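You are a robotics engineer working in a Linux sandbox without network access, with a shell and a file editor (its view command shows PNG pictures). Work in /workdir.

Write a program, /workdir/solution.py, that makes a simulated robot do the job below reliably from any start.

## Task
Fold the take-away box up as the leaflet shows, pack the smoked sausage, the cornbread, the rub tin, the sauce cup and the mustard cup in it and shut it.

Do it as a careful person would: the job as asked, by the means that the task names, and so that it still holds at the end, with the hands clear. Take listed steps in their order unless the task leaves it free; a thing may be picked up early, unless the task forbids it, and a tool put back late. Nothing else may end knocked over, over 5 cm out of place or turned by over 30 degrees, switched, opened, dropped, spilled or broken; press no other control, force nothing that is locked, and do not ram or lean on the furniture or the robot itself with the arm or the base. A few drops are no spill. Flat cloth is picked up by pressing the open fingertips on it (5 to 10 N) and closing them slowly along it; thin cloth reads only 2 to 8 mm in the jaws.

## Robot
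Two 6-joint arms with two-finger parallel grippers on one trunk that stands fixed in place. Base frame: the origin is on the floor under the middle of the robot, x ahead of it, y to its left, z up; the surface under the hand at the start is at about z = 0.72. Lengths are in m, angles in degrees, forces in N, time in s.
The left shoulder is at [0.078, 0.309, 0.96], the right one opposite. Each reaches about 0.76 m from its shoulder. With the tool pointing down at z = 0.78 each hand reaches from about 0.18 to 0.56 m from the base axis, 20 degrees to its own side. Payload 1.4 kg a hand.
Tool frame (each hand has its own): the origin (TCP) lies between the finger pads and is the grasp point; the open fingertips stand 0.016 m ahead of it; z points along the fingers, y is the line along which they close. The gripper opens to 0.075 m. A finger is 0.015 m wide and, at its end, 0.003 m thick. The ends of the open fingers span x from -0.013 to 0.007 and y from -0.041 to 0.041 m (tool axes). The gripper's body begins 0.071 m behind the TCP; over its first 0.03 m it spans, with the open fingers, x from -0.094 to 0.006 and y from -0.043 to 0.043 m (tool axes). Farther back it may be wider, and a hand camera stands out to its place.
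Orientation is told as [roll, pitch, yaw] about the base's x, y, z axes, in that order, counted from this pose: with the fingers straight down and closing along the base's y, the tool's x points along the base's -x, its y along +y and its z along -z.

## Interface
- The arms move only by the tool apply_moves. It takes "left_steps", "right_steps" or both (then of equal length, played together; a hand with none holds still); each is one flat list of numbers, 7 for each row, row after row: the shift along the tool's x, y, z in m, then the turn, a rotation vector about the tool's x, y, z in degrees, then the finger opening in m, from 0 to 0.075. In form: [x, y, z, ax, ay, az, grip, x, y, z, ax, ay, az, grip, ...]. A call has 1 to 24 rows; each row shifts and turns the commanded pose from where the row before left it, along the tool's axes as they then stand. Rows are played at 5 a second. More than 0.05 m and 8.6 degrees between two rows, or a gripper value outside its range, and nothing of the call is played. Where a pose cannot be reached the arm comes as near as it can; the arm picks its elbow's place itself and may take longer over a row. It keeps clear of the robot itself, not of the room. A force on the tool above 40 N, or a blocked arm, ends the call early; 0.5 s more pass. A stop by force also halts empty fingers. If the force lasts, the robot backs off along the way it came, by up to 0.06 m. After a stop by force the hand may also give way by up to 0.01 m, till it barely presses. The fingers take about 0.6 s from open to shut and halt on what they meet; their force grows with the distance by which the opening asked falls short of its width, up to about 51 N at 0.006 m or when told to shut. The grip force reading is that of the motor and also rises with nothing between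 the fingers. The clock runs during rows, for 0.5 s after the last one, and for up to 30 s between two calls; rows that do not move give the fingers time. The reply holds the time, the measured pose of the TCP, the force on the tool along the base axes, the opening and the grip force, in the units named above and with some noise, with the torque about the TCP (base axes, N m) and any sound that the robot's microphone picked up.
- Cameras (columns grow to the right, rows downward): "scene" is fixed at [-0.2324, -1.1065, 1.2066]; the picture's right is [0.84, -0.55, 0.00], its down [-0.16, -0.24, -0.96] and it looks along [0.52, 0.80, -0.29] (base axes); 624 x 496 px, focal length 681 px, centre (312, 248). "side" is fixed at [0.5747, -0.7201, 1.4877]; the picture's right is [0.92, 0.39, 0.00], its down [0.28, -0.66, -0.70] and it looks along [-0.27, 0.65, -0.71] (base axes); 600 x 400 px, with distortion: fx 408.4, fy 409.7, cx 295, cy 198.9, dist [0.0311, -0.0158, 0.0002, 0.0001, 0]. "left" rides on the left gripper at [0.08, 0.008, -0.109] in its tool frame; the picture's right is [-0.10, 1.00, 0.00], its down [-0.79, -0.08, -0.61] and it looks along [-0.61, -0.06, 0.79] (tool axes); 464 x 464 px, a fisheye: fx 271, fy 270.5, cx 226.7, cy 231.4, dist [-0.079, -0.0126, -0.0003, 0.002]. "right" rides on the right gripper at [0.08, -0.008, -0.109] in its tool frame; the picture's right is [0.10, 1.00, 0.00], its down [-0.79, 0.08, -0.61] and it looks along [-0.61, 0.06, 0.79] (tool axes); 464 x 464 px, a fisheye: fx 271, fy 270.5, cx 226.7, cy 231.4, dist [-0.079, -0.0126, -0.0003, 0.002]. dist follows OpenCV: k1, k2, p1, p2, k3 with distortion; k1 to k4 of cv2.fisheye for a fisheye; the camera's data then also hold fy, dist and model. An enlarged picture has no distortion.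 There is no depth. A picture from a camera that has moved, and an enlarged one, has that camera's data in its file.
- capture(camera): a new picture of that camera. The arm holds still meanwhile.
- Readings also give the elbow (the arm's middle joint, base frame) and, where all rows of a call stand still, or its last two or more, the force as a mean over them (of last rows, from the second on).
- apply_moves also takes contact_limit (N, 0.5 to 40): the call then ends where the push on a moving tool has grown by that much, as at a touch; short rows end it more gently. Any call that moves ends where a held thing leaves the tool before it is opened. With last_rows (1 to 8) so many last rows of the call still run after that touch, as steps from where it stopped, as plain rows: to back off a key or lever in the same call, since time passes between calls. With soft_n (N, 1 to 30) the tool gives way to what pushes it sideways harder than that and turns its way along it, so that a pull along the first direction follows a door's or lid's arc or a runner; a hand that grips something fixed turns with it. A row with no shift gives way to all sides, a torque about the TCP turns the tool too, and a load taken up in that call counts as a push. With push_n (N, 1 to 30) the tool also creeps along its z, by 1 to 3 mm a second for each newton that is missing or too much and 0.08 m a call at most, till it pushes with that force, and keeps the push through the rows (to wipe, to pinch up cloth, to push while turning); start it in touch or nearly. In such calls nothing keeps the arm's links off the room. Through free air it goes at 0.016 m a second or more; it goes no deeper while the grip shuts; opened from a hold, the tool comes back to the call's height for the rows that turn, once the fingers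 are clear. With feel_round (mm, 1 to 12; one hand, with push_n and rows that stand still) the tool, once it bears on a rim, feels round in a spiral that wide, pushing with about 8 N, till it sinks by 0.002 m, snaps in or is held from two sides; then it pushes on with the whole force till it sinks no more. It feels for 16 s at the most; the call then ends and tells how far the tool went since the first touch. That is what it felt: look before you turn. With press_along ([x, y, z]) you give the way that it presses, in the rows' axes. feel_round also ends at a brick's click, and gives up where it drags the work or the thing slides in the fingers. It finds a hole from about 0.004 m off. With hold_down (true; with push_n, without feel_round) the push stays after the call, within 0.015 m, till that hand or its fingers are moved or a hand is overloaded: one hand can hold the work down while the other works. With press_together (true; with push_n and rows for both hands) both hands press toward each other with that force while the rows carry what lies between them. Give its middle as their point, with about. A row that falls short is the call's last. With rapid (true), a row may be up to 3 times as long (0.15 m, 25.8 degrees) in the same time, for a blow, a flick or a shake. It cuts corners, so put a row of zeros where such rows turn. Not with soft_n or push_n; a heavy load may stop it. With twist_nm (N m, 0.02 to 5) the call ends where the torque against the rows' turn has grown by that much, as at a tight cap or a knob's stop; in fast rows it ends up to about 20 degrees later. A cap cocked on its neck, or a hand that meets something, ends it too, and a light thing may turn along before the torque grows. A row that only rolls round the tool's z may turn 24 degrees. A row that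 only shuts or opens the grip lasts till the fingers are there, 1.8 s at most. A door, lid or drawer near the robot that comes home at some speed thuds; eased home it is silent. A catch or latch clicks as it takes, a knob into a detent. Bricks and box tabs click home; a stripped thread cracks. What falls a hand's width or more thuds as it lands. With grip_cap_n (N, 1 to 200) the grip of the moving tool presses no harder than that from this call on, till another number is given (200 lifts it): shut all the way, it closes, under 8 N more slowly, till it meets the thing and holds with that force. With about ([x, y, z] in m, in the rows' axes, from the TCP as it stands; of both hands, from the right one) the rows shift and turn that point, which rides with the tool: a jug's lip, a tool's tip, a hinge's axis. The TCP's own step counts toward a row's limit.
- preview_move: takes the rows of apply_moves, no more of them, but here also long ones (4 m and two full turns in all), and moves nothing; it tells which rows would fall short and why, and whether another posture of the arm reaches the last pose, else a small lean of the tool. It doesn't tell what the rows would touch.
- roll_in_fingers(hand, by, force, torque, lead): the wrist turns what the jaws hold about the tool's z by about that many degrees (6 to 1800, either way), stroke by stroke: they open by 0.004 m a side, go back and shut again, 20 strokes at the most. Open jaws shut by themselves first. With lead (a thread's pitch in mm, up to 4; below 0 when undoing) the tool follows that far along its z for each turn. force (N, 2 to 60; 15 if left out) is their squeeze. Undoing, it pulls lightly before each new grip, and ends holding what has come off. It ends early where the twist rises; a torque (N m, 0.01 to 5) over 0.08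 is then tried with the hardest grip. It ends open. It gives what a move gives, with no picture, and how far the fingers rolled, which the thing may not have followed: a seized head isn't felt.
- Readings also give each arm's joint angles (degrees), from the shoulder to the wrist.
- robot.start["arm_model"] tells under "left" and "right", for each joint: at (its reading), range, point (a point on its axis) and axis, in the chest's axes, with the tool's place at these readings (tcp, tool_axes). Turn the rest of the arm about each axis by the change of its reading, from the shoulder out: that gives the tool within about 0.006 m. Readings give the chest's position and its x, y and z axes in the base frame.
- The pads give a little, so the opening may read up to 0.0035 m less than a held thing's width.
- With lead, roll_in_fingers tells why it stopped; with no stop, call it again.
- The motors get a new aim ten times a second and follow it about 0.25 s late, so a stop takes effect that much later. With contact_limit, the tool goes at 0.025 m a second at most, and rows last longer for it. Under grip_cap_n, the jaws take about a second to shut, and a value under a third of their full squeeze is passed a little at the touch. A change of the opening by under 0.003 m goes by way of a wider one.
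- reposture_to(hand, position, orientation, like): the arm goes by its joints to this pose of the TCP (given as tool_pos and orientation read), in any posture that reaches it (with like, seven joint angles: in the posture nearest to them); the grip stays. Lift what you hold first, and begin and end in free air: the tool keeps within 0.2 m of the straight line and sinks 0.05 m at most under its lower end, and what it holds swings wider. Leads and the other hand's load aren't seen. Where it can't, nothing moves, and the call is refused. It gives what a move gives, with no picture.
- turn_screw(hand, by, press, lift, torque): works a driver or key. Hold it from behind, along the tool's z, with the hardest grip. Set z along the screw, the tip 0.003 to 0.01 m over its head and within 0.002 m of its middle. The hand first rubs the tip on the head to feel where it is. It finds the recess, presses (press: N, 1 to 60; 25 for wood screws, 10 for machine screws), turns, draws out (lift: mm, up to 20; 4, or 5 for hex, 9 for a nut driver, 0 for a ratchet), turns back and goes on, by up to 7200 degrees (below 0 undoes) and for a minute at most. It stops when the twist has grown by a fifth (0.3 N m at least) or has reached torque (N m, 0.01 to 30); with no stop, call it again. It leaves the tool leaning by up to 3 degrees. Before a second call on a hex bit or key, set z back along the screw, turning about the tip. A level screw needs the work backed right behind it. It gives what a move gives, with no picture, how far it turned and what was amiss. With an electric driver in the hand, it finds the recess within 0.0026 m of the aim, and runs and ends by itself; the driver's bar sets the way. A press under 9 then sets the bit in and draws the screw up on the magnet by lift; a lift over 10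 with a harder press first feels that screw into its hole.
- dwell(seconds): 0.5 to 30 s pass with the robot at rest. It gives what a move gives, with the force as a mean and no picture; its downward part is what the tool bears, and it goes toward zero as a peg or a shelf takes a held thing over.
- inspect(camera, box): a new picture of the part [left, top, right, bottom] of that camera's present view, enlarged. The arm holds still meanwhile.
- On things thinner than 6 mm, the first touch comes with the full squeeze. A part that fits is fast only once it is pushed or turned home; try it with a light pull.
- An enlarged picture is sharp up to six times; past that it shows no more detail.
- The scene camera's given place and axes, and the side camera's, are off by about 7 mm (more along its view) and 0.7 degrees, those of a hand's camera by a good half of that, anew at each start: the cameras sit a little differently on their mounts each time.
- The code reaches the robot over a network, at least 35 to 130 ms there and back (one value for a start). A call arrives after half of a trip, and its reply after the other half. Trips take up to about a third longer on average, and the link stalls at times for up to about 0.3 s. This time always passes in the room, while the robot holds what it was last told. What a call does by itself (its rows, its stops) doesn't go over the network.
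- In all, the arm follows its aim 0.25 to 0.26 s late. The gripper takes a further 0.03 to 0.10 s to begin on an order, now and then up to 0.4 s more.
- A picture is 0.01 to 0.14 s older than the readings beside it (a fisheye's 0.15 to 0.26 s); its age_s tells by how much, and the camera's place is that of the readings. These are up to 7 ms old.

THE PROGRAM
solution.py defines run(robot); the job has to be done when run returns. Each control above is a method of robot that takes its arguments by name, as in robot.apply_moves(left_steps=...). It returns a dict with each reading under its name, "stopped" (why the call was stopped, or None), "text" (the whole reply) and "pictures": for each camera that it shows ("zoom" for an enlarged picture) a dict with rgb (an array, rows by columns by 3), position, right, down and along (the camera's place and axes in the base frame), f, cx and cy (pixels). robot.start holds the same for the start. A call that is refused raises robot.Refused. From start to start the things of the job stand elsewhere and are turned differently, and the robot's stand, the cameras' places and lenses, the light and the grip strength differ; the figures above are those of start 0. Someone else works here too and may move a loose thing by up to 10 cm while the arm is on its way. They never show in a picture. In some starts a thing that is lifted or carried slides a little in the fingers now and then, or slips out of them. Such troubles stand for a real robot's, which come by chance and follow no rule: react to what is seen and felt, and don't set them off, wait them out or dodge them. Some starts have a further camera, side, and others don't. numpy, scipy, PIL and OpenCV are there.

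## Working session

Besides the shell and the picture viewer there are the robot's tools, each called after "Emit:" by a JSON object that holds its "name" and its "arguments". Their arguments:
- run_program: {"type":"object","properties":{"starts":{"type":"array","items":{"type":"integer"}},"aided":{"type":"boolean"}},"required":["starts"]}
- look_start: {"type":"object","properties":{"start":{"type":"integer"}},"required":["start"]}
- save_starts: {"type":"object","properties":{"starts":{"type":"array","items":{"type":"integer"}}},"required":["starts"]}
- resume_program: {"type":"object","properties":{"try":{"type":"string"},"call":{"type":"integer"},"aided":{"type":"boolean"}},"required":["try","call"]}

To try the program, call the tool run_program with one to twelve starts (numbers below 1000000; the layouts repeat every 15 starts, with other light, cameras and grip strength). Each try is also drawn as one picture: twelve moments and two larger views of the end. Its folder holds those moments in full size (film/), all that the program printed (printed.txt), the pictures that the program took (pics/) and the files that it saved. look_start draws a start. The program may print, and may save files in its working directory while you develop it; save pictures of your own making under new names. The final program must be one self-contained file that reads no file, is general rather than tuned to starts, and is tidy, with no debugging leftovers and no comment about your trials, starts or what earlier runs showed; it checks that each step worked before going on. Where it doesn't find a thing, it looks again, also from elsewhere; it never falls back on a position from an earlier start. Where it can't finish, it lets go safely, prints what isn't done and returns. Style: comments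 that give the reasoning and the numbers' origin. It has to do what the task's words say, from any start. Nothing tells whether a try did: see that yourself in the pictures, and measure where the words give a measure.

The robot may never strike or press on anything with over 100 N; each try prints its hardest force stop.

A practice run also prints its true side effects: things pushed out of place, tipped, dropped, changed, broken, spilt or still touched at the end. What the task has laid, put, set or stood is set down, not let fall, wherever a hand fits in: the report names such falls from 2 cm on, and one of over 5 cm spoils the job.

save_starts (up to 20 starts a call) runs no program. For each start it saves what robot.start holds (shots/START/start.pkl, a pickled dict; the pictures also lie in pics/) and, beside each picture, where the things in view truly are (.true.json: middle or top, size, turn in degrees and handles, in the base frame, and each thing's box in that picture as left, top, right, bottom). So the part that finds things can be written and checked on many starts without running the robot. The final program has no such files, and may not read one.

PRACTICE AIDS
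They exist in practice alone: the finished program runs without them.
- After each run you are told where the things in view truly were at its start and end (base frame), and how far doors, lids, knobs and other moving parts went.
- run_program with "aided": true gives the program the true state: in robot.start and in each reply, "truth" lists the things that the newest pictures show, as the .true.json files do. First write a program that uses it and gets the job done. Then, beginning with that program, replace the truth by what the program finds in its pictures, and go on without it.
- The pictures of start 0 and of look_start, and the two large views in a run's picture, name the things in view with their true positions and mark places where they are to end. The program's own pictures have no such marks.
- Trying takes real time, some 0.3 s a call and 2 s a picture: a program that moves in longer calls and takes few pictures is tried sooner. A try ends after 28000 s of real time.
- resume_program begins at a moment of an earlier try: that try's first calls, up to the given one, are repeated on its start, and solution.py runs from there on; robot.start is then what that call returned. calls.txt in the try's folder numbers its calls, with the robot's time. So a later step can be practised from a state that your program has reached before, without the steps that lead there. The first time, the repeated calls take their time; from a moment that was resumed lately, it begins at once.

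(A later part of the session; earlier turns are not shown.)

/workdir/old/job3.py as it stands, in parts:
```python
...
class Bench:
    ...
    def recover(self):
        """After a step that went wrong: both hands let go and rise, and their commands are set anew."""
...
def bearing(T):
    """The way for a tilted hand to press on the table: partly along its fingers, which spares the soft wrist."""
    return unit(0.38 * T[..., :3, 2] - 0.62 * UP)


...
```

Emit:
{"name": "run_program", "arguments": {"starts": [22,20,3,10], "aided": true}}

```text
start 22: the program ran to its end; ended at 603 s after 390 calls; force stops 1, the hardest at 40 N; side effects: none; picture: runs/050_start22/film.png
truly, at the start (base frame, m): take-away box middle [0.418, -0.008, 0.721], turned -179.0 degrees; smoked sausage middle [0.302, 0.27, 0.739], turned -102.0 degrees; take-away box inside top [0.418, -0.009, 0.723], turned -179.0 degrees; cornbread middle [0.327, 0.388, 0.741], turned 168.0 degrees; rub tin middle [0.532, -0.447, 0.739], turned -91.0 degrees; sauce cup middle [0.362, -0.442, 0.742], turned -91.0 degrees; mustard cup middle [0.447, -0.445, 0.742], turned -91.0 degrees; take-away box right front ear middle [0.287, 0.104, 0.721], turned to -0.0 degrees (shut 90.0, open 0.0); take-away box right side middle [0.289, -0.011, 0.721], turned to 0.0 degrees (shut 90.0, open 0.0); take-away box front wall middle [0.415, 0.108, 0.721], turned to -0.0 degrees (shut 90.0, open 0.0); take-away box wall top middle [0.414, 0.138, 0.721], turned to -0.0 degrees (shut 90.0, open 0.0); take-away box inner wall middle [0.414, 0.167, 0.721], turned to -0.0 degrees (shut 90.0, open 0.0); sauce board middle [0.447, -0.445, 0.724], turned -91.0 degrees; take-away box right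 back ear middle [0.292, -0.126, 0.721], turned to 0.0 degrees (shut 90.0, open 0.0); take-away box left front ear middle [0.543, 0.11, 0.721], turned to -0.0 degrees (shut 90.0, open 0.0); take-away box back wall middle [0.42, -0.123, 0.721], turned to -0.0 degrees (shut 90.0, open 0.0)
truly, at the end (base frame, m): take-away box middle [0.394, 0.301, 0.746], turned -121.0 degrees; smoked sausage middle [0.301, 0.271, 0.739], turned -103.0 degrees; take-away box inside top [0.396, 0.3, 0.748], turned -121.0 degrees; cornbread middle [0.318, 0.363, 0.741], turned 167.0 degrees; rub tin middle [0.532, -0.447, 0.739], turned -91.0 degrees; sauce cup middle [0.362, -0.442, 0.742], turned -91.0 degrees; mustard cup middle [0.447, -0.445, 0.742], turned -91.0 degrees; take-away box left side middle [0.46, 0.411, 0.747], turned to 1.3 degrees (shut 90.0, open 0.0); take-away box left back ear middle [0.558, 0.353, 0.731], turned to 1.2 degrees (shut 90.0, open 0.0); take-away box left front ear middle [0.362, 0.469, 0.764], turned to 0.2 degrees (shut 90.0, open 0.0); take-away box back wall middle [0.493, 0.242, 0.731], turned to 3.2 degrees (shut 90.0, open 0.0); take-away box front wall middle [0.296, 0.36, 0.763], turned to -0.5 degrees (shut 90.0, open 0.0); serving board middle [0.311, 0.315, 0.725], turned 167.0 degrees; take-away box wall top middle [0.271, 0.375, 0.767], turned to -0.1 degrees (shut 90.0, open 0.0); take-away box left lid wing middle [0.651, 0.285, 0.726], turned to 1.4 degrees (shut 90.0, open 0.0); take-away box right back ear middle [0.438, 0.145, 0.754], turned to 0.0 degrees (shut 90.0, open 0.0)
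truly, parts that move: take-away box right front ear turns from 90 (shut) to 0 (open) degrees: -0 at the start, -0 to 0.3 on the way, 0 at the end; take-away box right side turns from 90 (shut) to 0 (open) degrees: 0 at the start, 0 to 127.3 on the way, 66.2 at the end; take-away box front wall turns from 90 (shut) to 0 (open) degrees: -0 at the start, -0.7 to 0.4 on the way, -0.5 at the end; take-away box wall top turns from 90 (shut) to 0 (open) degrees: -0 at the start, -0.1 to -0 on the way, -0.1 at the end; take-away box inner wall turns from 90 (shut) to 0 (open) degrees: -0 at the start, -0 to -0 on the way, -0 at the end; take-away box right back ear turns from 90 (shut) to 0 (open) degrees: 0 at the start, 0 to 0.1 on the way, 0 at the end; take-away box left front ear turns from 90 (shut) to 0 (open) degrees: -0 at the start, -0 to 0.3 on the way, 0.2 at the end; take-away box back wall turns from 90 (shut) to 0 (open) degrees: -0 at the start, -1 to 10.7 on the way, 3.2 at the end

start 20: the program ran to its end; ended at 428 s after 247 calls; force stops 3, the hardest at 40 N; side effects: none; picture: runs/050_start20/film.png
truly, at the start (base frame, m): take-away box middle [0.45, -0.016, 0.721], turned -175.0 degrees; smoked sausage middle [0.361, 0.318, 0.739], turned 168.0 degrees; take-away box inside top [0.45, -0.018, 0.723], turned -175.0 degrees; cornbread middle [0.479, 0.293, 0.741], turned 78.0 degrees; rub tin middle [0.501, -0.447, 0.739], turned -97.0 degrees; sauce cup middle [0.332, -0.426, 0.742], turned -97.0 degrees; mustard cup middle [0.416, -0.437, 0.742], turned -97.0 degrees; take-away box right lid wing middle [0.352, -0.255, 0.721], turned to 0.0 degrees (shut 90.0, open 0.0); take-away box right back ear middle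 [0.332, -0.142, 0.721], turned to 0.0 degrees (shut 90.0, open 0.0); take-away box right front ear middle [0.313, 0.087, 0.721], turned to -0.0 degrees (shut 90.0, open 0.0); take-away box lid middle [0.469, -0.242, 0.721], turned to 0.0 degrees (shut 90.0, open 0.0); take-away box back wall middle [0.46, -0.132, 0.721], turned to -0.0 degrees (shut 90.0, open 0.0); take-away box right side middle [0.322, -0.027, 0.721], turned to 0.0 degrees (shut 90.0, open 0.0); take-away box lid flap middle [0.478, -0.347, 0.721], turned to 0.0 degrees (shut 90.0, open 0.0); take-away box front wall middle [0.44, 0.099, 0.721], turned to -0.0 degrees (shut 90.0, open 0.0); take-away box wall top middle [0.438, 0.129, 0.721], turned to -0.0 degrees (shut 90.0, open 0.0)
truly, at the end (base frame, m): take-away box middle [0.244, 0.011, 0.722], turned -168.0 degrees; smoked sausage middle [0.361, 0.318, 0.739], turned 168.0 degrees; take-away box inside top [0.244, 0.009, 0.723], turned -168.0 degrees; cornbread middle [0.479, 0.293, 0.741], turned 78.0 degrees; rub tin middle [0.501, -0.447, 0.739], turned -97.0 degrees; sauce cup middle [0.332, -0.426, 0.742], turned -97.0 degrees; mustard cup middle [0.416, -0.437, 0.742], turned -97.0 degrees; take-away box left side middle [0.347, 0.032, 0.748], turned to 82.6 degrees (shut 90.0, open 0.0); take-away box left back ear middle [0.37, -0.08, 0.748], turned to -1.3 degrees (shut 90.0, open 0.0); take-away box left front ear middle [0.324, 0.145, 0.748], turned to -1.2 degrees (shut 90.0, open 0.0); take-away box back wall middle [0.267, -0.102, 0.722], turned to -0.1 degrees (shut 90.0, open 0.0); take-away box front wall middle [0.221, 0.125, 0.722], turned to -0.0 degrees (shut 90.0, open 0.0); take-away box right side middle [0.135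, -0.011, 0.746], turned to 67.8 degrees (shut 90.0, open 0.0); take-away box wall top middle [0.214, 0.154, 0.721], turned to -0.0 degrees (shut 90.0, open 0.0); take-away box right back ear middle [0.158, -0.124, 0.746], turned to -0.0 degrees (shut 90.0, open 0.0); take-away box inner wall middle [0.209, 0.183, 0.722], turned to 0.1 degrees (shut 90.0, open 0.0)
truly, parts that move: take-away box right lid wing turns from 90 (shut) to 0 (open) degrees: 0 at the start, 0 to 0.2 on the way, 0.2 at the end; take-away box right back ear turns from 90 (shut) to 0 (open) degrees: 0 at the start, 0 to 0 on the way, -0 at the end; take-away box right front ear turns from 90 (shut) to 0 (open) degrees: -0 at the start, -0.2 to -0 on the way, -0.2 at the end; take-away box lid turns from 90 (shut) to 0 (open) degrees: 0 at the start, -0.1 to 0 on the way, -0.1 at the end; take-away box back wall turns from 90 (shut) to 0 (open) degrees: -0 at the start, -1 to 0.2 on the way, -0.1 at the end; take-away box right side turns from 90 (shut) to 0 (open) degrees: 0 at the start, 0 to 128.3 on the way, 67.8 at the end; take-away box lid flap turns from 90 (shut) to 0 (open) degrees: 0 at the start, 0 to 0.3 on the way, 0.3 at the end; take-away box front wall turns from 90 (shut) to 0 (open) degrees: -0 at the start, -0 to 0.4 on the way, -0 at the end

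start 3: the program ran to its end; ended at 685 s after 317 calls; force stops 1, the hardest at 40 N; side effects: none; picture: runs/050_start3/film.png
truly, at the start (base frame, m): take-away box middle [0.501, -0.132, 0.721], turned 7.0 degrees; smoked sausage middle [0.395, 0.356, 0.739], turned -142.0 degrees; take-away box inside top [0.5, -0.13, 0.723], turned 7.0 degrees; cornbread middle [0.489, 0.43, 0.741], turned 128.0 degrees; rub tin middle [0.57, -0.42, 0.739], turned -87.0 degrees; sauce cup middle [0.4, -0.428, 0.742], turned -87.0 degrees; mustard cup middle [0.485, -0.424, 0.742], turned -87.0 degrees; serving board middle [0.43, 0.384, 0.725], turned 128.0 degrees; take-away box lid flap middle [0.463, 0.198, 0.721], turned to 0.0 degrees (shut 90.0, open 0.0); sauce board middle [0.485, -0.424, 0.724], turned -87.0 degrees; smoker lid middle [0.161, 0.799, 0.872], turned to -0.0 degrees (shut 0.0, open 102.0); take-away box left front ear middle [0.387, -0.261, 0.721], turned to -0.0 degrees (shut 90.0, open 0.0); take-away box left lid wing middle [0.357, 0.083, 0.721], turned to 0.0 degrees (shut 90.0, open 0.0); take-away box lid middle [0.475, 0.093, 0.721], turned to 0.0 degrees (shut 90.0, open 0.0)
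truly, at the end (base frame, m): take-away box middle [0.464, 0.007, 0.721], turned 50.0 degrees; smoked sausage middle [0.395, 0.356, 0.739], turned -142.0 degrees; take-away box inside top [0.462, 0.008, 0.723], turned 50.0 degrees; cornbread middle [0.489, 0.43, 0.741], turned 128.0 degrees; rub tin middle [0.57, -0.42, 0.739], turned -87.0 degrees; sauce cup middle [0.4, -0.428, 0.742], turned -87.0 degrees; mustard cup middle [0.485, -0.424, 0.742], turned -87.0 degrees; take-away box left side middle [0.396, -0.074, 0.748], turned to 80.4 degrees (shut 90.0, open 0.0); take-away box left back ear middle [0.307, 0.0, 0.748], turned to -1.1 degrees (shut 90.0, open 0.0); take-away box left front ear middle [0.483, -0.148, 0.748], turned to -1.1 degrees (shut 90.0, open 0.0); take-away box back wall middle [0.375, 0.082, 0.722], turned to 0.0 degrees (shut 90.0, open 0.0); take-away box front wall middle [0.552, -0.067, 0.722], turned to 0.2 degrees (shut 90.0, open 0.0); take-away box wall top middle [0.575, -0.087, 0.722], turned to -0.1 degrees (shut 90.0, open 0.0); take-away box inner wall middle [0.598, -0.106, 0.722], turned to -0.0 degrees (shut 90.0, open 0.0); take-away box left lid wing middle [0.212, 0.065, 0.722], turned to 0.0 degrees (shut 90.0, open 0.0); take-away box right side middle [0.546, 0.105, 0.722], turned to 0.3 degrees (shut 90.0, open 0.0)
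truly, parts that move: take-away box lid flap turns from 90 (shut) to 0 (open) degrees: 0 at the start, 0 to 0 on the way, 0 at the end; smoker lid turns from 0 (shut) to 102 (open) degrees: -0 at the start, -0 to -0 on the way, -0 at the end; take-away box left front ear turns from 90 (shut) to 0 (open) degrees: -0 at the start, -3.2 to -0 on the way, -1.1 at the end; take-away box left lid wing turns from 90 (shut) to 0 (open) degrees: 0 at the start, 0 to 0 on the way, 0 at the end; take-away box lid turns from 90 (shut) to 0 (open) degrees: 0 at the start, -0.2 to 0.2 on the way, 0 at the end; take-away box inner wall turns from 90 (shut) to 0 (open) degrees: 0 at the start, 0 to 0 on the way, -0 at the end; take-away box wall top turns from 90 (shut) to 0 (open) degrees: -0 at the start, -0.1 to -0 on the way, -0.1 at the end; take-away box front wall turns from 90 (shut) to 0 (open) degrees: -0 at the start, -0 to 0.5 on the way, 0.2 at the end

start 10: the program ran to its end; ended at 420 s after 201 calls; force stops 2, the hardest at 40 N; side effects: sampler left side is still touched; picture: runs/050_start10/film.png
truly, at the start (base frame, m): take-away box middle [0.432, -0.004, 0.721], turned 148.0 degrees; smoked sausage middle [0.33, 0.303, 0.739], turned -172.0 degrees; take-away box inside top [0.431, -0.005, 0.723], turned 148.0 degrees; cornbread middle [0.449, 0.319, 0.741], turned 98.0 degrees; rub tin middle [0.548, -0.436, 0.739], turned -99.0 degrees; sauce cup middle [0.381, -0.409, 0.742], turned -99.0 degrees; mustard cup middle [0.465, -0.423, 0.742], turned -99.0 degrees; take-away box left lid wing middle [0.411, -0.261, 0.721], turned to 0.0 degrees (shut 90.0, open 0.0); sauce board middle [0.465, -0.423, 0.724], turned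 -99.0 degrees; take-away box lid flap middle [0.256, -0.286, 0.721], turned to 0.0 degrees (shut 90.0, open 0.0); take-away box lid middle [0.312, -0.196, 0.721], turned to -0.0 degrees (shut 90.0, open 0.0); serving board middle [0.375, 0.309, 0.725], turned 98.0 degrees; take-away box left back ear middle [0.48, -0.169, 0.721], turned to 0.0 degrees (shut 90.0, open 0.0); take-away box back wall middle [0.371, -0.102, 0.721], turned to -0.0 degrees (shut 90.0, open 0.0); take-away box right lid wing middle [0.211, -0.137, 0.721], turned to 0.0 degrees (shut 90.0, open 0.0); take-away box left side middle [0.541, -0.072, 0.721], turned to 0.0 degrees (shut 90.0, open 0.0)
truly, at the end (base frame, m): take-away box middle [0.314, 0.028, 0.721], turned 159.0 degrees; smoked sausage middle [0.33, 0.305, 0.739], turned -173.0 degrees; take-away box inside top [0.313, 0.026, 0.723], turned 159.0 degrees; cornbread middle [0.449, 0.32, 0.741], turned 97.0 degrees; rub tin middle [0.548, -0.436, 0.739], turned -99.0 degrees; sauce cup middle [0.381, -0.409, 0.742], turned -99.0 degrees; mustard cup middle [0.465, -0.423, 0.742], turned -99.0 degrees; take-away box left side middle [0.393, -0.002, 0.742], turned to 130.9 degrees (shut 90.0, open 0.0); take-away box left back ear middle [0.352, -0.11, 0.742], turned to -1.3 degrees (shut 90.0, open 0.0); take-away box left front ear middle [0.434, 0.105, 0.742], turned to -1.3 degrees (shut 90.0, open 0.0); take-away box back wall middle [0.273, -0.08, 0.721], turned to 0.0 degrees (shut 90.0, open 0.0); take-away box front wall middle [0.355, 0.136, 0.722], turned to 0.1 degrees (shut 90.0, open 0.0); take-away box wall top middle [0.366, 0.164, 0.722], turned to -0.0 degrees (shut 90.0, open 0.0); take-away box inner wall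 middle [0.377, 0.191, 0.722], turned to -0.0 degrees (shut 90.0, open 0.0); take-away box right side middle [0.194, 0.073, 0.722], turned to 0.3 degrees (shut 90.0, open 0.0); take-away box right back ear middle [0.153, -0.034, 0.722], turned to 0.4 degrees (shut 90.0, open 0.0)
truly, parts that move: take-away box left lid wing turns from 90 (shut) to 0 (open) degrees: 0 at the start, 0 to 0.2 on the way, 0.2 at the end; take-away box lid flap turns from 90 (shut) to 0 (open) degrees: 0 at the start, 0 to 0 on the way, 0 at the end; take-away box lid turns from 90 (shut) to 0 (open) degrees: -0 at the start, -0.2 to -0 on the way, 0 at the end; take-away box left back ear turns from 90 (shut) to 0 (open) degrees: 0 at the start, -9 to 0.1 on the way, -1.3 at the end; take-away box back wall turns from 90 (shut) to 0 (open) degrees: -0 at the start, -0 to 0.2 on the way, 0 at the end; take-away box right lid wing turns from 90 (shut) to 0 (open) degrees: 0 at the start, 0 to 0 on the way, 0 at the end; take-away box left side turns from 90 (shut) to 0 (open) degrees: 0 at the start, 0 to 140.3 on the way, 130.9 at the end; take-away box right front ear turns from 90 (shut) to 0 (open) degrees: -0 at the start, -0 to -0 on the way, -0 at the end
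```

```bash
cd /workdir; grep -v 'look' runs/050_start20/log.txt | cut -c1-170 | head -75
```

```text
10 t11 survey [ 0.441 -0.013  3.241] [-0.8 -0.6  1.   2.6 -1.1 -0.   0.7  0.2 -1.   2.3  0.1  0.2] |  
PLAN side+ 0.9 ['l']
18 t30 closed l 162,-31,4/100,-31,6 e 7,-1,5 F 3,-3,22 w62 g9 |  | dB 4,-0 0
20 t35 shut l 163,-32,5/115,-31,6 e 8,-1,0 F 0,2,12 w48 g9 |  
21 t38 rolled l 147,-31,33/110,-31,7 e 3,0,-2 F -1,-2,15 w45 g0 |  
25 t42 measure side+ |  
30 t52 closed l 160,-32,4/98,-32,5 e 5,-2,5 F 3,-3,20 w62 g10 |  | dB 3,-0 1
32 t59 shut l 161,-33,4/110,-33,6 e 7,-1,0 F 0,3,11 w52 g8 |  
33 t62 rolled l 145,-31,33/109,-31,7 e 3,1,-2 F -1,-2,12 w45 g0 | side+=9 
37 t66 measure side+ |  
42 t74 closed l 160,-31,4/99,-31,6 e 5,-1,5 F 3,-3,19 w61 g9 |  | dB 4,-0 0
44 t82 shut l 161,-33,4/112,-33,5 e 7,-2,-0 F 0,-1,13 w49 g10 | side+=10 
45 t85 rolled l 147,-33,34/107,-32,7 e 3,-2,-2 F -1,-3,15 w48 g11 | side+=47 
50 t93 measure side+ | side+=19 
54 t98 pinned d13 w64 l 154,-32,4/91,-32,5 e 2,-2,2 F 2,-0,18 w64 g6 | side+=17 
55 t101 rolled to 61 w57 l 135,-31,36/98,-31,6 e 5,-1,-1 F 0,-3,16 w48 g6 | side+=55 | dB -5,1 0
58 t105 measure side+ | side+=22 
62 t111 pinned d14 w64 l 152,-31,3/89,-31,5 e 1,-1,2 F 2,-1,18 w63 g0 |  
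63 t113 rolled to 66 w56 l 132,-30,34/93,-30,5 e 2,0,-2 F -1,-3,16 w49 g2 | side+=67 
66 t117 measure side+ | side+=30 
70 t123 pinned d17 w65 l 150,-32,3/85,-33,5 e 1,-2,2 F 0,-0,17 w65 g0 |  
71 t126 rolled to 76 w53 l 125,-31,33/89,-31,5 e 1,-1,-1 F -2,-3,16 w46 g2 | side+=82 
74 t129 measure side+ | side+=38 
75 t132 pinned d21 w66 l 144,-36,3/80,-36,5 e -1,-6,1 F 0,-1,18 w64 g0 |  | dB 0,2 0
76 t135 rolled to 91 w47 l 112,-34,28/80,-34,4 e -3,-4,-3 F -2,-2,17 w40 g0 | side+=100 
77 t137 closed to 141 w13 l 98,-33,8 e 13,-3,-1 F -2,-2,16 w12 g0 | side+=121 
80 t140 measure side+ | side+=62 
PLAN side+ 0.7 ['l']
84 t146 pinned d38 w69 l 133,-5,2/62,-5,4 e -0,-5,1 F -2,-0,13 w71 g0 |  | dB -2,1 1
85 t149 rolled to 101 w52 l 99,-4,31/63,-4,4 e -4,-4,-3 F -1,-3,17 w46 g0 | side+=110 | dB 3,-0 0
STOP stopped in row 7 (left hand): the held thing left the tool; the commanded pose is now the measured one [('left', array([ 0.7,  5.6,  2.2, -7.2,  6.2, -2.4]), np.floa
TROUBLE a move fell short: stopped in row 7 (left hand): the held thing left the tool; the commanded pose is now the measured one
  cheat [7. 6.]
91 t156 measure floor | side+=90 | dB -9,-5 1 z55 t21
92 t156 measure floor |   z55 t21
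PLAN side- 8.8 ['l']
PLACE 0.2 [0.355 0.043] -173.0
101 t185 slid l 172,-64,33 e -0,1,1 F 0,-2,-0 w2 g52 | side+=89 | dB 74,-62 -2 z2 t1
PLAN side- 0.1 ['l']
112 t198 closed l -97,0,1/-155,1,-1 e -2,0,0 F -0,1,9 w58 g3 | side+=70 | dB -2,0 0
114 t205 shut l -97,0,-1/-155,1,-3 e 0,0,-2 F 2,-1,16 w58 g13 |  
115 t208 rolled l -95,-1,3/-135,-1,29 e 6,-2,-1 F 3,1,13 w47 g0 | side-=8 
119 t212 measure side- |  
124 t220 closed l -95,1,2/-155,2,-1 e -1,1,0 F -2,3,10 w60 g8 |  
126 t227 shut l -99,2,0/-154,3,-3 e -1,1,-2 F 2,-1,16 w55 g9 | side-=9 
127 t230 rolled l -97,-0,3/-138,-0,30 e 3,-2,-1 F 1,2,14 w49 g9 | side-=43 | dB 3,-0 0
132 t238 measure side- | side-=20 
135 t243 pinned d13 w64 l -84,1,-0/-147,1,-3 e 5,1,-4 F 1,0,16 w63 g0 | side-=21 
136 t246 rolled to 63 w57 l -86,2,3/-130,2,35 e 3,2,-2 F 2,1,14 w54 g0 | side-=50 | dB 6,1 0
139 t249 measure side- | side-=25 | dB 4,1 0
143 t255 pinned d15 w65 l -84,0,0/-147,0,-1 e 3,0,-3 F 1,-0,17 w63 g0 |  
144 t259 rolled to 69 w55 l -90,0,4/-135,-1,40 e -3,-0,1 F -1,2,10 w58 g0 | side-=26 | dB 6,0 0
147 t262 measure side- |  
151 t268 pinned d15 w65 l -81,-3,0/-143,-4,-2 e 7,-3,-3 F 1,-1,17 w63 g0 | side-=24 | dB 2,1 1
152 t271 rolled to 71 w55 l -88,-2,5/-127,-3,34 e 1,-2,-2 F -0,1,11 w48 g11 | side-=53 side+=69 | dB 7,1 0
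155 t275 measure side- | side-=26 
159 t281 pinned d16 w65 l -82,1,0/-145,1,-2 e 5,1,-3 F -0,0,17 w63 g0 |  
160 t284 rolled to 71 w55 l -89,3,5/-126,2,34 e 1,2,-1 F -0,1,10 w47 g12 | side-=55 | dB 7,1 0
163 t287 measure side- | side-=29 
167 t293 pinned d17 w65 l -84,-1,0/-146,-1,-1 e 2,-1,-3 F 0,1,16 w63 g0 |  
168 t296 rolled to 76 w53 l -89,1,5/-128,1,35 e -2,1,-1 F -1,1,9 w49 g0 | side-=51 | dB 7,0 0
171 t300 measure side- | side-=30 
PLAN side- 0.0 ['l']
176 t306 pinned d17 w65 l -81,1,1/-144,1,-1 e 4,1,-3 F 0,-1,18 w63 g0 |  
177 t309 rolled to 76 w53 l -88,2,5/-125,1,32 e -1,2,-2 F 1,2,12 w46 g0 | side-=71 | dB 6,1 0
180 t312 measure side- | side-=34 
181 t315 pinned d19 w65 l -78,-1,1/-141,-1,-1 e 6,-1,-3 F -1,0,16 w63 g0 |  | dB 2,1 0
182 t318 rolled to 83 w51 l -80,1,5/-115,0,30 e 6,1,-2 F 2,2,15 w43 g0 | side-=87 | dB 2,1 1
185 t322 measure side- | side-=41 
186 t325 pinned d23 w66 l -72,1,1/-137,0,-2 e 7,1,-3 F 1,-1,18 w65 g0 |  
187 t328 rolled to 96 w44 l -75,2,6/-105,2,28 e 6,2,-1 F -2,2,6 w37 g0 | side-=102 
188 t329 closed to 143 w13 l -87,-1,4/-97,-1,12 e -8,-1,-0 F 1,2,14 w13 g0 | side-=117 | dB 4,-1 0
191 t333 measure side- | side-=60 | dB 3,2 0
192 t337 pinned d37 w68 l -55,-1,1/-123,-1,-2 e 10,-1,-3 F 2,-1,16 w69 g1 |  
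193 t340 rolled to 101 w52 l -57,-0,5/-94,-0,32 e 10,-0,-1 F 3,2,12 w45 g0 | side-=112 
```

```bash
cd /workdir; grep -v 'look' runs/050_start22/log.txt | cut -c1-170 | head -50
```

```text
10 t10 survey [ 0.421 -0.007  3.172] [-1.  -0.4  0.4  0.1 -1.1  4.1 -0.3  1.3 -2.8  1.2 -2.2 -1. ] |  
PLAN side+ 0.8 ['l']
18 t29 closed l 157,-4,3/97,-5,5 e 3,-5,4 F 2,-3,21 w60 g9 |  | dB 3,-0 0
20 t33 shut l 158,-6,4/111,-7,5 e 7,-2,0 F -0,2,10 w47 g7 | side+=1 
21 t37 rolled l 145,-5,33/109,-6,7 e 5,-1,-1 F -3,-2,14 w44 g0 | side+=0 
25 t41 measure side+ |  
30 t49 closed l 157,-4,3/96,-4,5 e 3,-4,4 F 0,-3,19 w62 g8 |  | dB 2,1 0
32 t53 shut l 158,-5,4/111,-5,5 e 8,-1,0 F 0,1,14 w47 g10 |  
33 t56 rolled l 145,-4,32/109,-5,7 e 5,-0,-2 F -2,-3,15 w45 g0 |  
37 t60 measure side+ |  
42 t68 closed l 158,-3,3/96,-3,6 e 3,-3,5 F 1,-3,20 w62 g9 |  | dB 2,-0 0
44 t71 shut l 157,-6,4/111,-6,6 e 8,-3,0 F -0,3,11 w46 g9 |  
45 t74 rolled l 145,-3,33/109,-4,7 e 5,-0,-2 F -2,-2,13 w44 g0 |  
49 t79 measure side+ |  
54 t90 closed l 158,-2,4/96,-2,6 e 3,-2,5 F 1,-3,21 w62 g8 |  
56 t97 shut l 160,-4,3/110,-4,5 e 8,-2,-1 F 0,1,14 w51 g10 |  
57 t101 rolled l 146,-2,34/110,-2,7 e 6,-1,-2 F -1,-3,14 w45 g0 | side+=2 | dB 2,1 0
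61 t105 measure side+ | side+=4 
65 t111 closed l 156,-3,3/97,-3,6 e 3,-3,5 F 2,-4,18 w59 g8 |  | dB 3,1 -1
67 t114 shut l 156,-6,4/110,-7,6 e 6,-3,0 F -0,2,11 w46 g9 | side+=5 
68 t117 rolled l 144,-4,33/108,-5,7 e 4,-1,-2 F -2,-2,15 w44 g0 | side+=2 
72 t122 measure side+ | side+=6 
77 t129 closed l 158,-1,3/98,-1,5 e 4,-1,4 F 3,-3,19 w60 g9 |  | dB 2,1 -1
79 t132 shut l 157,-3,4/109,-3,6 e 5,-2,1 F 0,-0,13 w48 g11 | side+=8 
80 t135 rolled l 146,-2,34/106,-2,7 e 3,-1,-0 F -3,-3,16 w48 g11 | side+=43 
85 t143 measure side+ | side+=16 
89 t149 pinned d12 w64 l 153,0,4/91,0,6 e 1,0,3 F 0,-0,18 w63 g4 |  
90 t152 rolled to 58 w58 l 137,0,38/97,0,7 e 5,0,1 F -1,-3,16 w51 g2 | side+=57 
93 t156 measure side+ | side+=27 
PLAN side+ 0.6 ['l']
98 t163 pinned d16 w65 l 149,-2,4/84,-2,6 e -2,-2,2 F 0,0,15 w65 g3 |  
99 t165 rolled to 72 w55 l 129,-0,36/90,-1,7 e 2,-0,1 F -2,-4,17 w48 g0 | side+=74 
102 t169 measure side+ | side+=34 
103 t172 pinned d19 w65 l 151,-7,4/87,-7,6 e 4,-7,3 F 3,-1,20 w64 g0 |  | dB -1,2 1
104 t175 rolled to 83 w51 l 120,-5,34/86,-6,8 e 0,-6,1 F -2,-4,20 w43 g0 | side+=88 
107 t179 measure side+ | side+=42 
108 t182 pinned d23 w66 l 148,-4,4/80,-4,6 e 3,-4,3 F 2,-1,18 w68 g0 |  | dB 2,1 0
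109 t184 rolled to 99 w43 l 109,-3,29/82,-3,8 e 0,-3,1 F -3,-3,18 w34 g0 | side+=104 
110 t186 closed to 143 w14 l 99,-2,17/88,-2,8 e 10,-2,3 F -2,-3,20 w14 g0 | side+=122 
113 t190 measure side+ | side+=61 
114 t193 pinned d37 w69 l 137,-7,5/66,-7,6 e 3,-7,3 F 2,-1,19 w71 g0 |  
115 t196 rolled to 101 w52 l 102,-4,35/67,-5,9 e -1,-5,2 F -2,-4,19 w44 g0 | side+=107 | dB 2,1 0
STOP stopped in row 7 (left hand): the force on the tool passed its limit at 40 N (the readings are from after the stop); the commanded pose is now the measured one [('le
TROUBLE a move fell short: stopped in row 7 (left hand): the force on the tool passed its limit at 40 N (the readings are from after the stop); the commanded pose is now 
  cheat [10.  2.]
121 t203 measure floor | side+=94 | dB -11,-3 1 z57 t21
122 t203 measure floor |   z57 t21
PLAN side- 8.1 ['l']
PLACE 0.3 [ 0.345 -0.028] 177.0
  cheat [-25. 330.]
```

```bash
cd /workdir; grep -v 'look\|measure' runs/050_start20/log.txt | cut -c1-150 | tail -n +61 | head -20; echo; grep -v 'look\|closed l\|closed r\|shut ' runs/050_start10/log.txt | cut -c1-150 | head -48
```

```text
206 t372 pinned d52 w72 l -40,2,1/-112,2,-2 e 10,2,-2 F 2,-1,17 w72 g2 |  
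207 t375 rolled to 118 w49 l -42,2,5/-77,2,29 e 10,2,-2 F 4,1,14 w42 g1 | side-=130 | dB -2,0 0
208 t376 closed to 165 w15 l -67,4,7/-79,3,18 e -17,3,3 F -2,2,13 w16 g5 | side-=138 frontE-=-5 backE-=-5 
209 t382 held l -67,4,7/-79,3,18 e -17,3,3 F -2,2,14 w16 g5 | side-=139 frontE-=-7 backE-=-7 
213 t390 pinned d52 w72 l -39,-1,1/-111,-1,-2 e 10,-1,-3 F 4,-1,18 w72 g0 |  
refused right [ 0.3169 -0.4349  1.0758]
refused right [ 0.3169 -0.4349  1.0908]
refused right [ 0.3169 -0.4349  1.1108]
PLAN side- 0.1 ['l']
224 t403 pinned d52 w72 l -37,-1,2/-108,-1,-2 e 13,-1,-3 F 5,-0,18 w72 g0 |  
225 t406 rolled to 119 w48 l -39,-1,4/-76,-0,30 e 12,-1,-2 F 7,1,21 w45 g0 | side-=132 
PLAN side- 0.9 ['l']
236 t419 pinned d52 w72 l -36,28,2/-107,28,-1 e 14,-2,-2 F 2,-1,16 w71 g0 |  
237 t422 rolled to 119 w48 l -40,28,5/-76,29,31 e 11,-1,-1 F 7,1,19 w43 g1 | side-=135 | dB -2,0 0
Traceback (most recent call last):
  File "solution.py", line 1623, in run
    try: main(robot)
         ~~~~^^^^^^^
  File "solution.py", line 1647, in main
    steps[i]()

10 t10 survey [ 0.419 -0.003  2.591] [-0.4 -0.3  0.8  3.2 -0.5 -0.4  0.1  0.6 -1.   3.4 -0.4 -3.1] |  
PLAN side- 0.3 ['r']
21 t38 rolled r -145,1,29/-109,1,4 e -4,1,-3 F 1,-2,9 w44 g0 |  
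25 t43 measure side- |  | dB 2,0 0
33 t58 rolled r -145,1,31/-105,1,5 e -3,1,-1 F 1,-1,13 w48 g15 | side-=37 
38 t66 measure side- | side-=15 | dB 3,1 0
41 t71 pinned d12 w64 r -151,2,-0/-89,2,1 e 2,2,-2 F 0,2,18 w63 g1 |  
42 t74 rolled to 56 w58 r -136,0,34/-96,0,4 e -3,0,-2 F 0,-1,12 w50 g2 | side-=53 | dB 2,0 0
45 t78 measure side- | side-=22 
49 t84 pinned d14 w64 r -150,2,-1/-87,1,1 e 2,2,-2 F 0,2,18 w63 g0 |  
50 t87 rolled to 65 w56 r -131,1,33/-92,0,4 e -1,1,-3 F 1,-1,12 w48 g0 | side-=63 
53 t91 measure side- | side-=28 
57 t97 pinned d16 w65 r -146,2,-0/-83,2,1 e 3,2,-2 F 0,-1,17 w63 g2 |  
58 t100 rolled to 74 w54 r -129,1,34/-93,0,6 e -4,1,-1 F -1,-1,9 w46 g10 | side-=61 | dB 5,1 1
61 t104 measure side- | side-=31 
62 t108 pinned d18 w65 r -142,-0,-1/-78,-0,2 e 6,-0,-2 F 3,2,18 w64 g2 |  | dB 2,0 0
63 t110 rolled to 78 w53 r -121,-1,31/-85,-1,5 e 2,-1,-3 F 3,-1,13 w45 g0 | side-=82 
66 t114 measure side- | side-=39 
67 t118 pinned d22 w66 r -138,4,-1/-73,4,2 e 7,4,-2 F 1,1,18 w65 g5 | side-=40 
68 t121 rolled to 92 w47 r -112,2,29/-80,2,6 e 3,2,-1 F 0,-1,12 w40 g2 | side-=96 
69 t123 closed to 142 w13 r -100,3,10/-90,2,3 e -10,2,-2 F 1,-0,16 w12 g0 | side-=119 
72 t127 measure side- | side-=59 
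PLAN side- 0.2 ['r']
76 t132 pinned d36 w68 r -122,-0,-1/-56,0,2 e 11,-0,-2 F 3,2,20 w66 g0 | side-=60 
77 t136 rolled to 101 w51 r -96,-1,31/-60,-0,6 e 8,-0,-1 F 3,-0,12 w44 g1 | side-=112 
78 t137 closed to 155 w16 r -88,-0,13/-77,-0,4 e -10,-0,-1 F -0,-1,14 w14 g3 | side-=134 
79 t143 held r -99,2,14/-88,2,4 e -21,2,-0 F -1,-1,14 w15 g0 | side-=122 
82 t147 measure side- | side-=72 | dB 7,2 1
83 t150 pinned d47 w71 r -111,1,-1/-42,2,2 e 14,2,-2 F 5,1,19 w69 g0 |  
84 t153 rolled to 108 w54 r -84,2,32/-46,2,5 e 11,2,-2 F 5,1,14 w47 g0 | side-=120 | dB -2,-1 0
85 t155 closed to 165 w14 r -85,2,14/-73,1,4 e -19,1,1 F -2,-1,14 w15 g4 | side-=136 backE-=-3 frontE-=-3 
86 t161 held r -88,4,12/-79,3,4 e -24,3,-1 F -2,-2,12 w12 g0 | side-=133 backE-=-1 frontE-=-1 
89 t165 measure side- | side-=78 | dB 10,1 2
90 t168 pinned d52 w74 r -110,4,-1/-39,5,2 e 12,5,-2 F 4,1,19 w71 g0 |  
91 t171 rolled to 114 w53 r -80,4,31/-42,5,4 e 10,4,-3 F 5,2,16 w46 g0 | side-=124 | dB -2,-0 -1
92 t173 closed to 165 w15 r -82,4,15/-71,3,6 e -21,3,1 F -2,0,13 w14 g4 | side-=138 backE-=-5 frontE-=-5 
93 t179 held r -86,5,14/-76,4,5 e -25,5,0 F -2,-1,11 w14 g0 | side-=133 backE-=-1 frontE-=-1 
96 t183 measure side- | side-=80 | dB 8,-0 1
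97 t186 pinned d52 w73 r -111,2,-1/-39,3,1 e 11,3,-2 F 4,1,19 w72 g0 |  
98 t189 rolled to 116 w51 r -79,2,30/-43,3,4 e 9,2,-3 F 5,1,15 w44 g1 | side-=126 | dB -2,-0 0
99 t191 closed to 165 w15 r -83,3,16/-71,2,5 e -21,2,1 F -2,-1,13 w16 g5 | side-=137 backE-=-4 frontE-=-4 
100 t196 held r -83,3,15/-71,2,4 e -21,3,0 F -1,-0,15 w16 g5 |  
103 t200 measure side- | side-=81 backE-=-1 frontE-=-1 | dB 7,0 1
104 t204 pinned d52 w73 r -110,3,-1/-39,4,2 e 11,4,-2 F 4,2,18 w71 g0 |  
105 t207 rolled to 117 w50 r -78,3,29/-44,3,5 e 9,3,-3 F 6,0,17 w42 g0 | side-=129 | dB -2,-0 0
106 t209 closed to 165 w15 r -84,3,16/-73,2,6 e -23,3,2 F -2,-1,14 w14 g6 | side-=138 backE-=-5 frontE-=-5 
107 t214 held r -86,4,14/-76,3,5 e -25,4,0 F -3,-2,11 w14 g1 | side-=134 backE-=-1 frontE-=-1 
110 t218 measure side- | side-=81 | dB 9,1 1
```

```bash
cd /workdir; grep -v 'look\|closed l\|closed r' runs/050_start3/log.txt | cut -c1-150 | head -64
```

```text
10 t10 survey [ 0.499 -0.136  0.113] [-1.9  0.8 -1.8  2.  -4.7  0.2 -0.8 -0.7  0.3  0.2 -1.1 -1.6] |  
PLAN side+ inf []
PLACE 0.3 [ 0.421 -0.064] 38.0
15 t42 slid r -95,22,3/-125,91,4 e 3,3,1 F 2,0,12 w75 g0 |  | dB -41,40 7
PLAN side- 1.7 ['l']
29 t70 shut l -163,3,1/-108,-0,5 e -8,2,-1 F -1,-1,13 w55 g8 |  
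30 t74 rolled l -147,-1,32/-110,-3,7 e -5,-2,-2 F -0,3,14 w45 g0 | side-=4 
34 t79 measure side- |  
41 t97 shut l -158,3,-1/-104,0,5 e -7,2,-2 F -1,-0,14 w54 g8 |  
42 t101 rolled l -145,-1,34/-104,-3,8 e -5,-2,-0 F 1,3,15 w49 g11 | side-=36 
47 t109 measure side- | side-=13 
51 t115 pinned d11 w64 l -153,3,4/-91,3,5 e 0,3,2 F -2,2,18 w63 g1 |  
52 t117 rolled to 54 w58 l -140,-4,36/-100,-6,6 e -6,-5,-1 F 1,3,14 w50 g0 | side-=15 | dB 2,-1 1
55 t121 measure side- |  
59 t127 pinned d12 w64 l -153,3,2/-90,3,4 e -0,3,1 F -1,2,18 w63 g2 | side-=14 
60 t130 rolled to 57 w58 l -139,-5,37/-99,-7,7 e -6,-6,-0 F 0,1,14 w50 g0 | side-=17 | dB 3,-2 0
63 t134 measure side- |  | dB 0,2 0
66 t138 pinned d12 w64 l -157,2,2/-94,2,4 e -5,2,1 F 0,1,17 w63 g0 |  
67 t142 rolled to 59 w57 l -140,-7,36/-102,-9,6 e -9,-8,-0 F -0,3,14 w49 g0 | side-=18 | dB -0,-2 0
70 t145 measure side- |  | dB 2,4 0
74 t152 pinned d13 w64 l -153,4,2/-91,4,4 e -1,4,1 F -2,1,17 w62 g0 |  
75 t154 rolled to 61 w57 l -139,-5,36/-101,-7,6 e -8,-6,-0 F -1,0,14 w48 g0 | side-=20 
78 t158 measure side- |  
82 t164 pinned d13 w64 l -156,2,3/-93,2,4 e -4,2,1 F -1,1,19 w62 g0 |  
83 t167 rolled to 62 w57 l -140,-4,38/-101,-6,8 e -9,-5,1 F -0,3,14 w49 g0 | side-=37 
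86 t171 measure side- | side-=20 | dB 2,1 0
PLAN side- 1.6 ['l']
93 t180 pinned d13 w64 l -153,3,3/-91,3,4 e -2,3,1 F -2,1,17 w63 g2 | side-=19 
94 t182 rolled to 63 w57 l -139,-6,37/-99,-9,7 e -8,-8,0 F -0,3,15 w49 g2 | side-=49 | dB 3,-2 0
97 t186 measure side- | side-=22 | dB 2,3 0
100 t191 pinned d14 w64 l -152,2,3/-90,2,5 e -1,2,1 F -3,1,19 w63 g0 |  
101 t194 rolled to 65 w56 l -138,-4,36/-98,-6,7 e -7,-5,0 F 0,3,15 w49 g1 | side-=51 
104 t197 measure side- | side-=24 
108 t203 pinned d15 w64 l -152,4,3/-89,4,4 e -1,4,1 F -2,0,18 w62 g0 |  | dB -1,-2 0
109 t206 rolled to 68 w56 l -137,-4,36/-99,-6,7 e -9,-5,0 F -0,4,16 w48 g2 | side-=56 
112 t210 measure side- | side-=27 
116 t216 pinned d16 w65 l -150,2,3/-88,2,5 e -1,2,2 F -1,1,18 w63 g0 |  
117 t218 rolled to 72 w55 l -137,-6,36/-99,-8,8 e -10,-7,1 F -0,2,14 w47 g1 | side-=61 | dB 0,-2 0
120 t222 measure side- | side-=29 
122 t226 pinned d17 w65 l -148,4,3/-84,4,5 e 1,4,1 F 1,1,19 w64 g3 |  
123 t229 rolled to 75 w54 l -134,-5,37/-99,-7,9 e -10,-6,2 F -0,4,16 w45 g12 | side-=63 
126 t233 measure side- | side-=30 
127 t236 pinned d17 w65 l -148,5,3/-83,5,4 e 1,5,1 F 0,1,19 w64 g3 |  | dB 0,-2 1
128 t240 rolled to 77 w53 l -136,-6,38/-98,-7,8 e -11,-6,3 F -0,1,14 w48 g0 | side-=59 
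131 t243 measure side- | side-=37 
132 t246 pinned d21 w66 l -143,3,4/-79,3,5 e 2,3,2 F -1,1,18 w64 g0 |  | dB 1,-3 0
133 t249 rolled to 89 w48 l -130,-7,34/-98,-9,8 e -14,-8,2 F -1,2,16 w41 g4 | side-=75 
136 t253 measure side- | side-=43 
PLAN side- 1.7 ['l']
140 t259 pinned d24 w66 l -142,31,4/-77,32,6 e 1,1,2 F 0,1,16 w65 g3 |  | dB 1,-2 0
141 t262 rolled to 101 w41 l -121,23,28/-96,21,8 e -14,-8,1 F -0,3,15 w32 g2 | side-=90 
142 t263 closed to 144 w14 l -107,22,16/-96,21,8 e -19,-8,3 F -1,2,16 w13 g0 | side-=115 | dB -1,-2 0
145 t267 measure side- | side-=58 | dB 1,2 0
146 t270 pinned d35 w68 l -132,35,3/-67,35,5 e 1,5,2 F 0,0,18 w66 g0 |  | dB 1,-4 0
147 t273 rolled to 101 w50 l -119,23,35/-86,21,8 e -16,-8,2 F -0,2,15 w42 g0 | side-=89 
148 t275 closed to 155 w15 l -106,25,16/-96,24,8 e -29,-5,3 F -0,2,16 w13 g0 | side-=116 
149 t280 held l -107,25,17/-97,24,7 e -30,-5,3 F -1,-0,16 w14 g0 |  
152 t284 measure side- | side-=67 
153 t288 pinned d42 w70 l -126,35,3/-58,36,4 e 2,5,1 F 1,1,19 w69 g1 |  | dB 0,-2 0
154 t291 rolled to 103 w54 l -110,23,36/-75,21,8 e -11,-8,1 F -0,1,15 w46 g0 | side-=96 
155 t293 closed to 162 w14 l -105,26,18/-93,26,7 e -34,-4,4 F -1,3,17 w17 g0 | side-=116 
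156 t299 held l -104,26,17/-95,25,8 e -34,-4,3 F 0,0,16 w13 g0 | side-=119 
159 t303 measure side- | side-=69 | dB 2,0 0
160 t306 pinned d44 w70 l -126,34,3/-57,34,5 e 1,4,1 F 2,3,20 w69 g0 |  | dB 1,-2 0
```

```bash
cd /workdir
for d in runs/038* runs/039*; do echo $d; grep -v 'look' $d/log.txt | cut -c1-140 | grep -i 'fingers\|swept\|aim\|held\|stroke\|pushed\|measure side' | head -14; done 2>/dev/null | head -50; grep 'aim\|fingers' runs/041_start22/log.txt | cut -c1-150 | head -16
```

```text
runs/038_start16
18 t35 measure side+ |  
29 t57 measure side+ | side+=17 
34 t67 measure side+ |  
43 t88 measure side+ | side+=92 frontE+=-36 backE+=-36 
44 t88 measure side+ |  
    return self.line(pose(d) @ self.aim, **more)
runs/038_start20
18 t34 measure side+ |  
29 t56 measure side+ | side+=24 
34 t68 measure side+ |  
44 t89 measure side+ | side+=95 backE+=-43 frontE+=-43 
45 t89 measure side+ |  
67 t127 measure side- |  
77 t145 measure side- |  
96 t183 measure side- |  | dB 2,0 0
runs/038_start22
19 t39 measure side+ | side+=15 
24 t50 measure side+ |  
35 t73 measure side+ | side+=73 
36 t73 measure side+ |  
41 t84 measure side+ |  
50 t104 measure side+ | side+=94 backE+=-40 frontE+=-40 
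51 t104 measure side+ |  
70 t135 measure side- |  | dB 8,1 0
81 t157 measure side- | side-=20 | dB 2,1 0
86 t167 measure side- |  
98 t185 measure side- |  
106 t204 measure side- | side-=54 | dB -26,-0 4
107 t204 measure side- |  
112 t212 measure side- |  
runs/038_start23
18 t35 measure side+ |  
29 t59 measure side+ | side+=16 
34 t70 measure side+ |  
43 t90 measure side+ | side+=92 frontE+=-34 backE+=-34 
44 t90 measure side+ |  
66 t128 measure side- | side-=15 | dB 3,0 1
71 t139 measure side- |  
84 t159 measure side- |  
92 t178 measure side- | side-=72 | dB -28,-2 3
93 t178 measure side- |  
98 t184 measure side- |  
106 t204 measure side- | side-=76 | dB -3,0 1
107 t204 measure side- |  
runs/039_start20
   fingers [-0.02 -0.59 -0.81] [ 0.02  0.81 -0.59]
36 t62 aim 85 lag [-8. 11.] extra [-1.2  2.7] slid 2 r 125,29,50 e 13,-6,7 F 11,2,6 w0 g44 | side+=61 
37 t63 aim 108 lag [-17. -23.] extra [-3.  -2.9] slid 3 r 70,31,53 e -24,-4,9 F 6,1,2 w0 g44 | side+=123 
38 t64 aim 126 lag [  8. -10.] extra [-1.8 -5.5] slid 1 r 79,52,27 e -3,17,-12 F 1,-1,1 w0 g44 | side+=59 
39 t65 aim 138 lag [23. -3.] extra [ 1.7 -6. ] slid 1 r 91,54,17 e 16,19,-18 F 2,1,1 w0 g44 |  
   fingers [-0.17 -0.37 -0.91] [-0.01  0.93 -0.37]
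56 t89 aim 85 lag [-2. -8.] extra [-0.3 -2.1] slid 1 r 103,33,46 e -8,-2,3 F 4,2,0 w0 g44 | side+=91 
57 t90 aim 108 lag [-2. -4.] extra [-0.7 -3. ] slid 0 r 90,33,44 e -4,-2,1 F 5,0,2 w0 g44 | side+=109 
58 t91 aim 126 lag [10.  3.] extra [ 0.8 -2.2] slid 1 r 90,36,33 e 9,1,-6 F 5,-0,2 w0 g44 | side+=117 
59 t92 aim 138 lag [15.  2.] extra [ 3.  -1.8] slid 1 r 87,37,25 e 13,2,-9 F 6,0,4 w0 g44 | side+=130 
60 t93 aim 148 lag [16.  3.] extra [ 4. -1.] slid 1 r 84,37,23 e 15,2,-6 F 9,2,10 w0 g44 | side+=136 backE+=-3 frontE+=-3 
61 t94 aim 148 lag [15.  3.] extra [ 4.  -0.2] slid 1 r 83,37,23 e 14,2,-5 F 9,1,8 w0 g43 | side+=138 backE+=-6 frontE+=-6 
62 t96 aim 148 lag [15.  3.] extra [4.  0.4] slid 1 r 83,38,22 e 14,3,-6 F 10,1,9 w0 g44 | backE+=-7 frontE+=-7 
63 t97 aim 148 lag [13.  2.] extra [4.  0.9] slid 3 r 82,37,23 e 14,2,-5 F 9,2,8 w0 g44 |  
64 t98 aim 148 lag [13.  1.] extra [4.  1.2] slid 2 r 82,38,22 e 13,3,-6 F 10,1,9 w0 g44 | side+=139 backE+=-8 frontE+=-9 
   fingers [-0.43 -0.4  -0.81] [ 0.18  0.84 -0.51]
```

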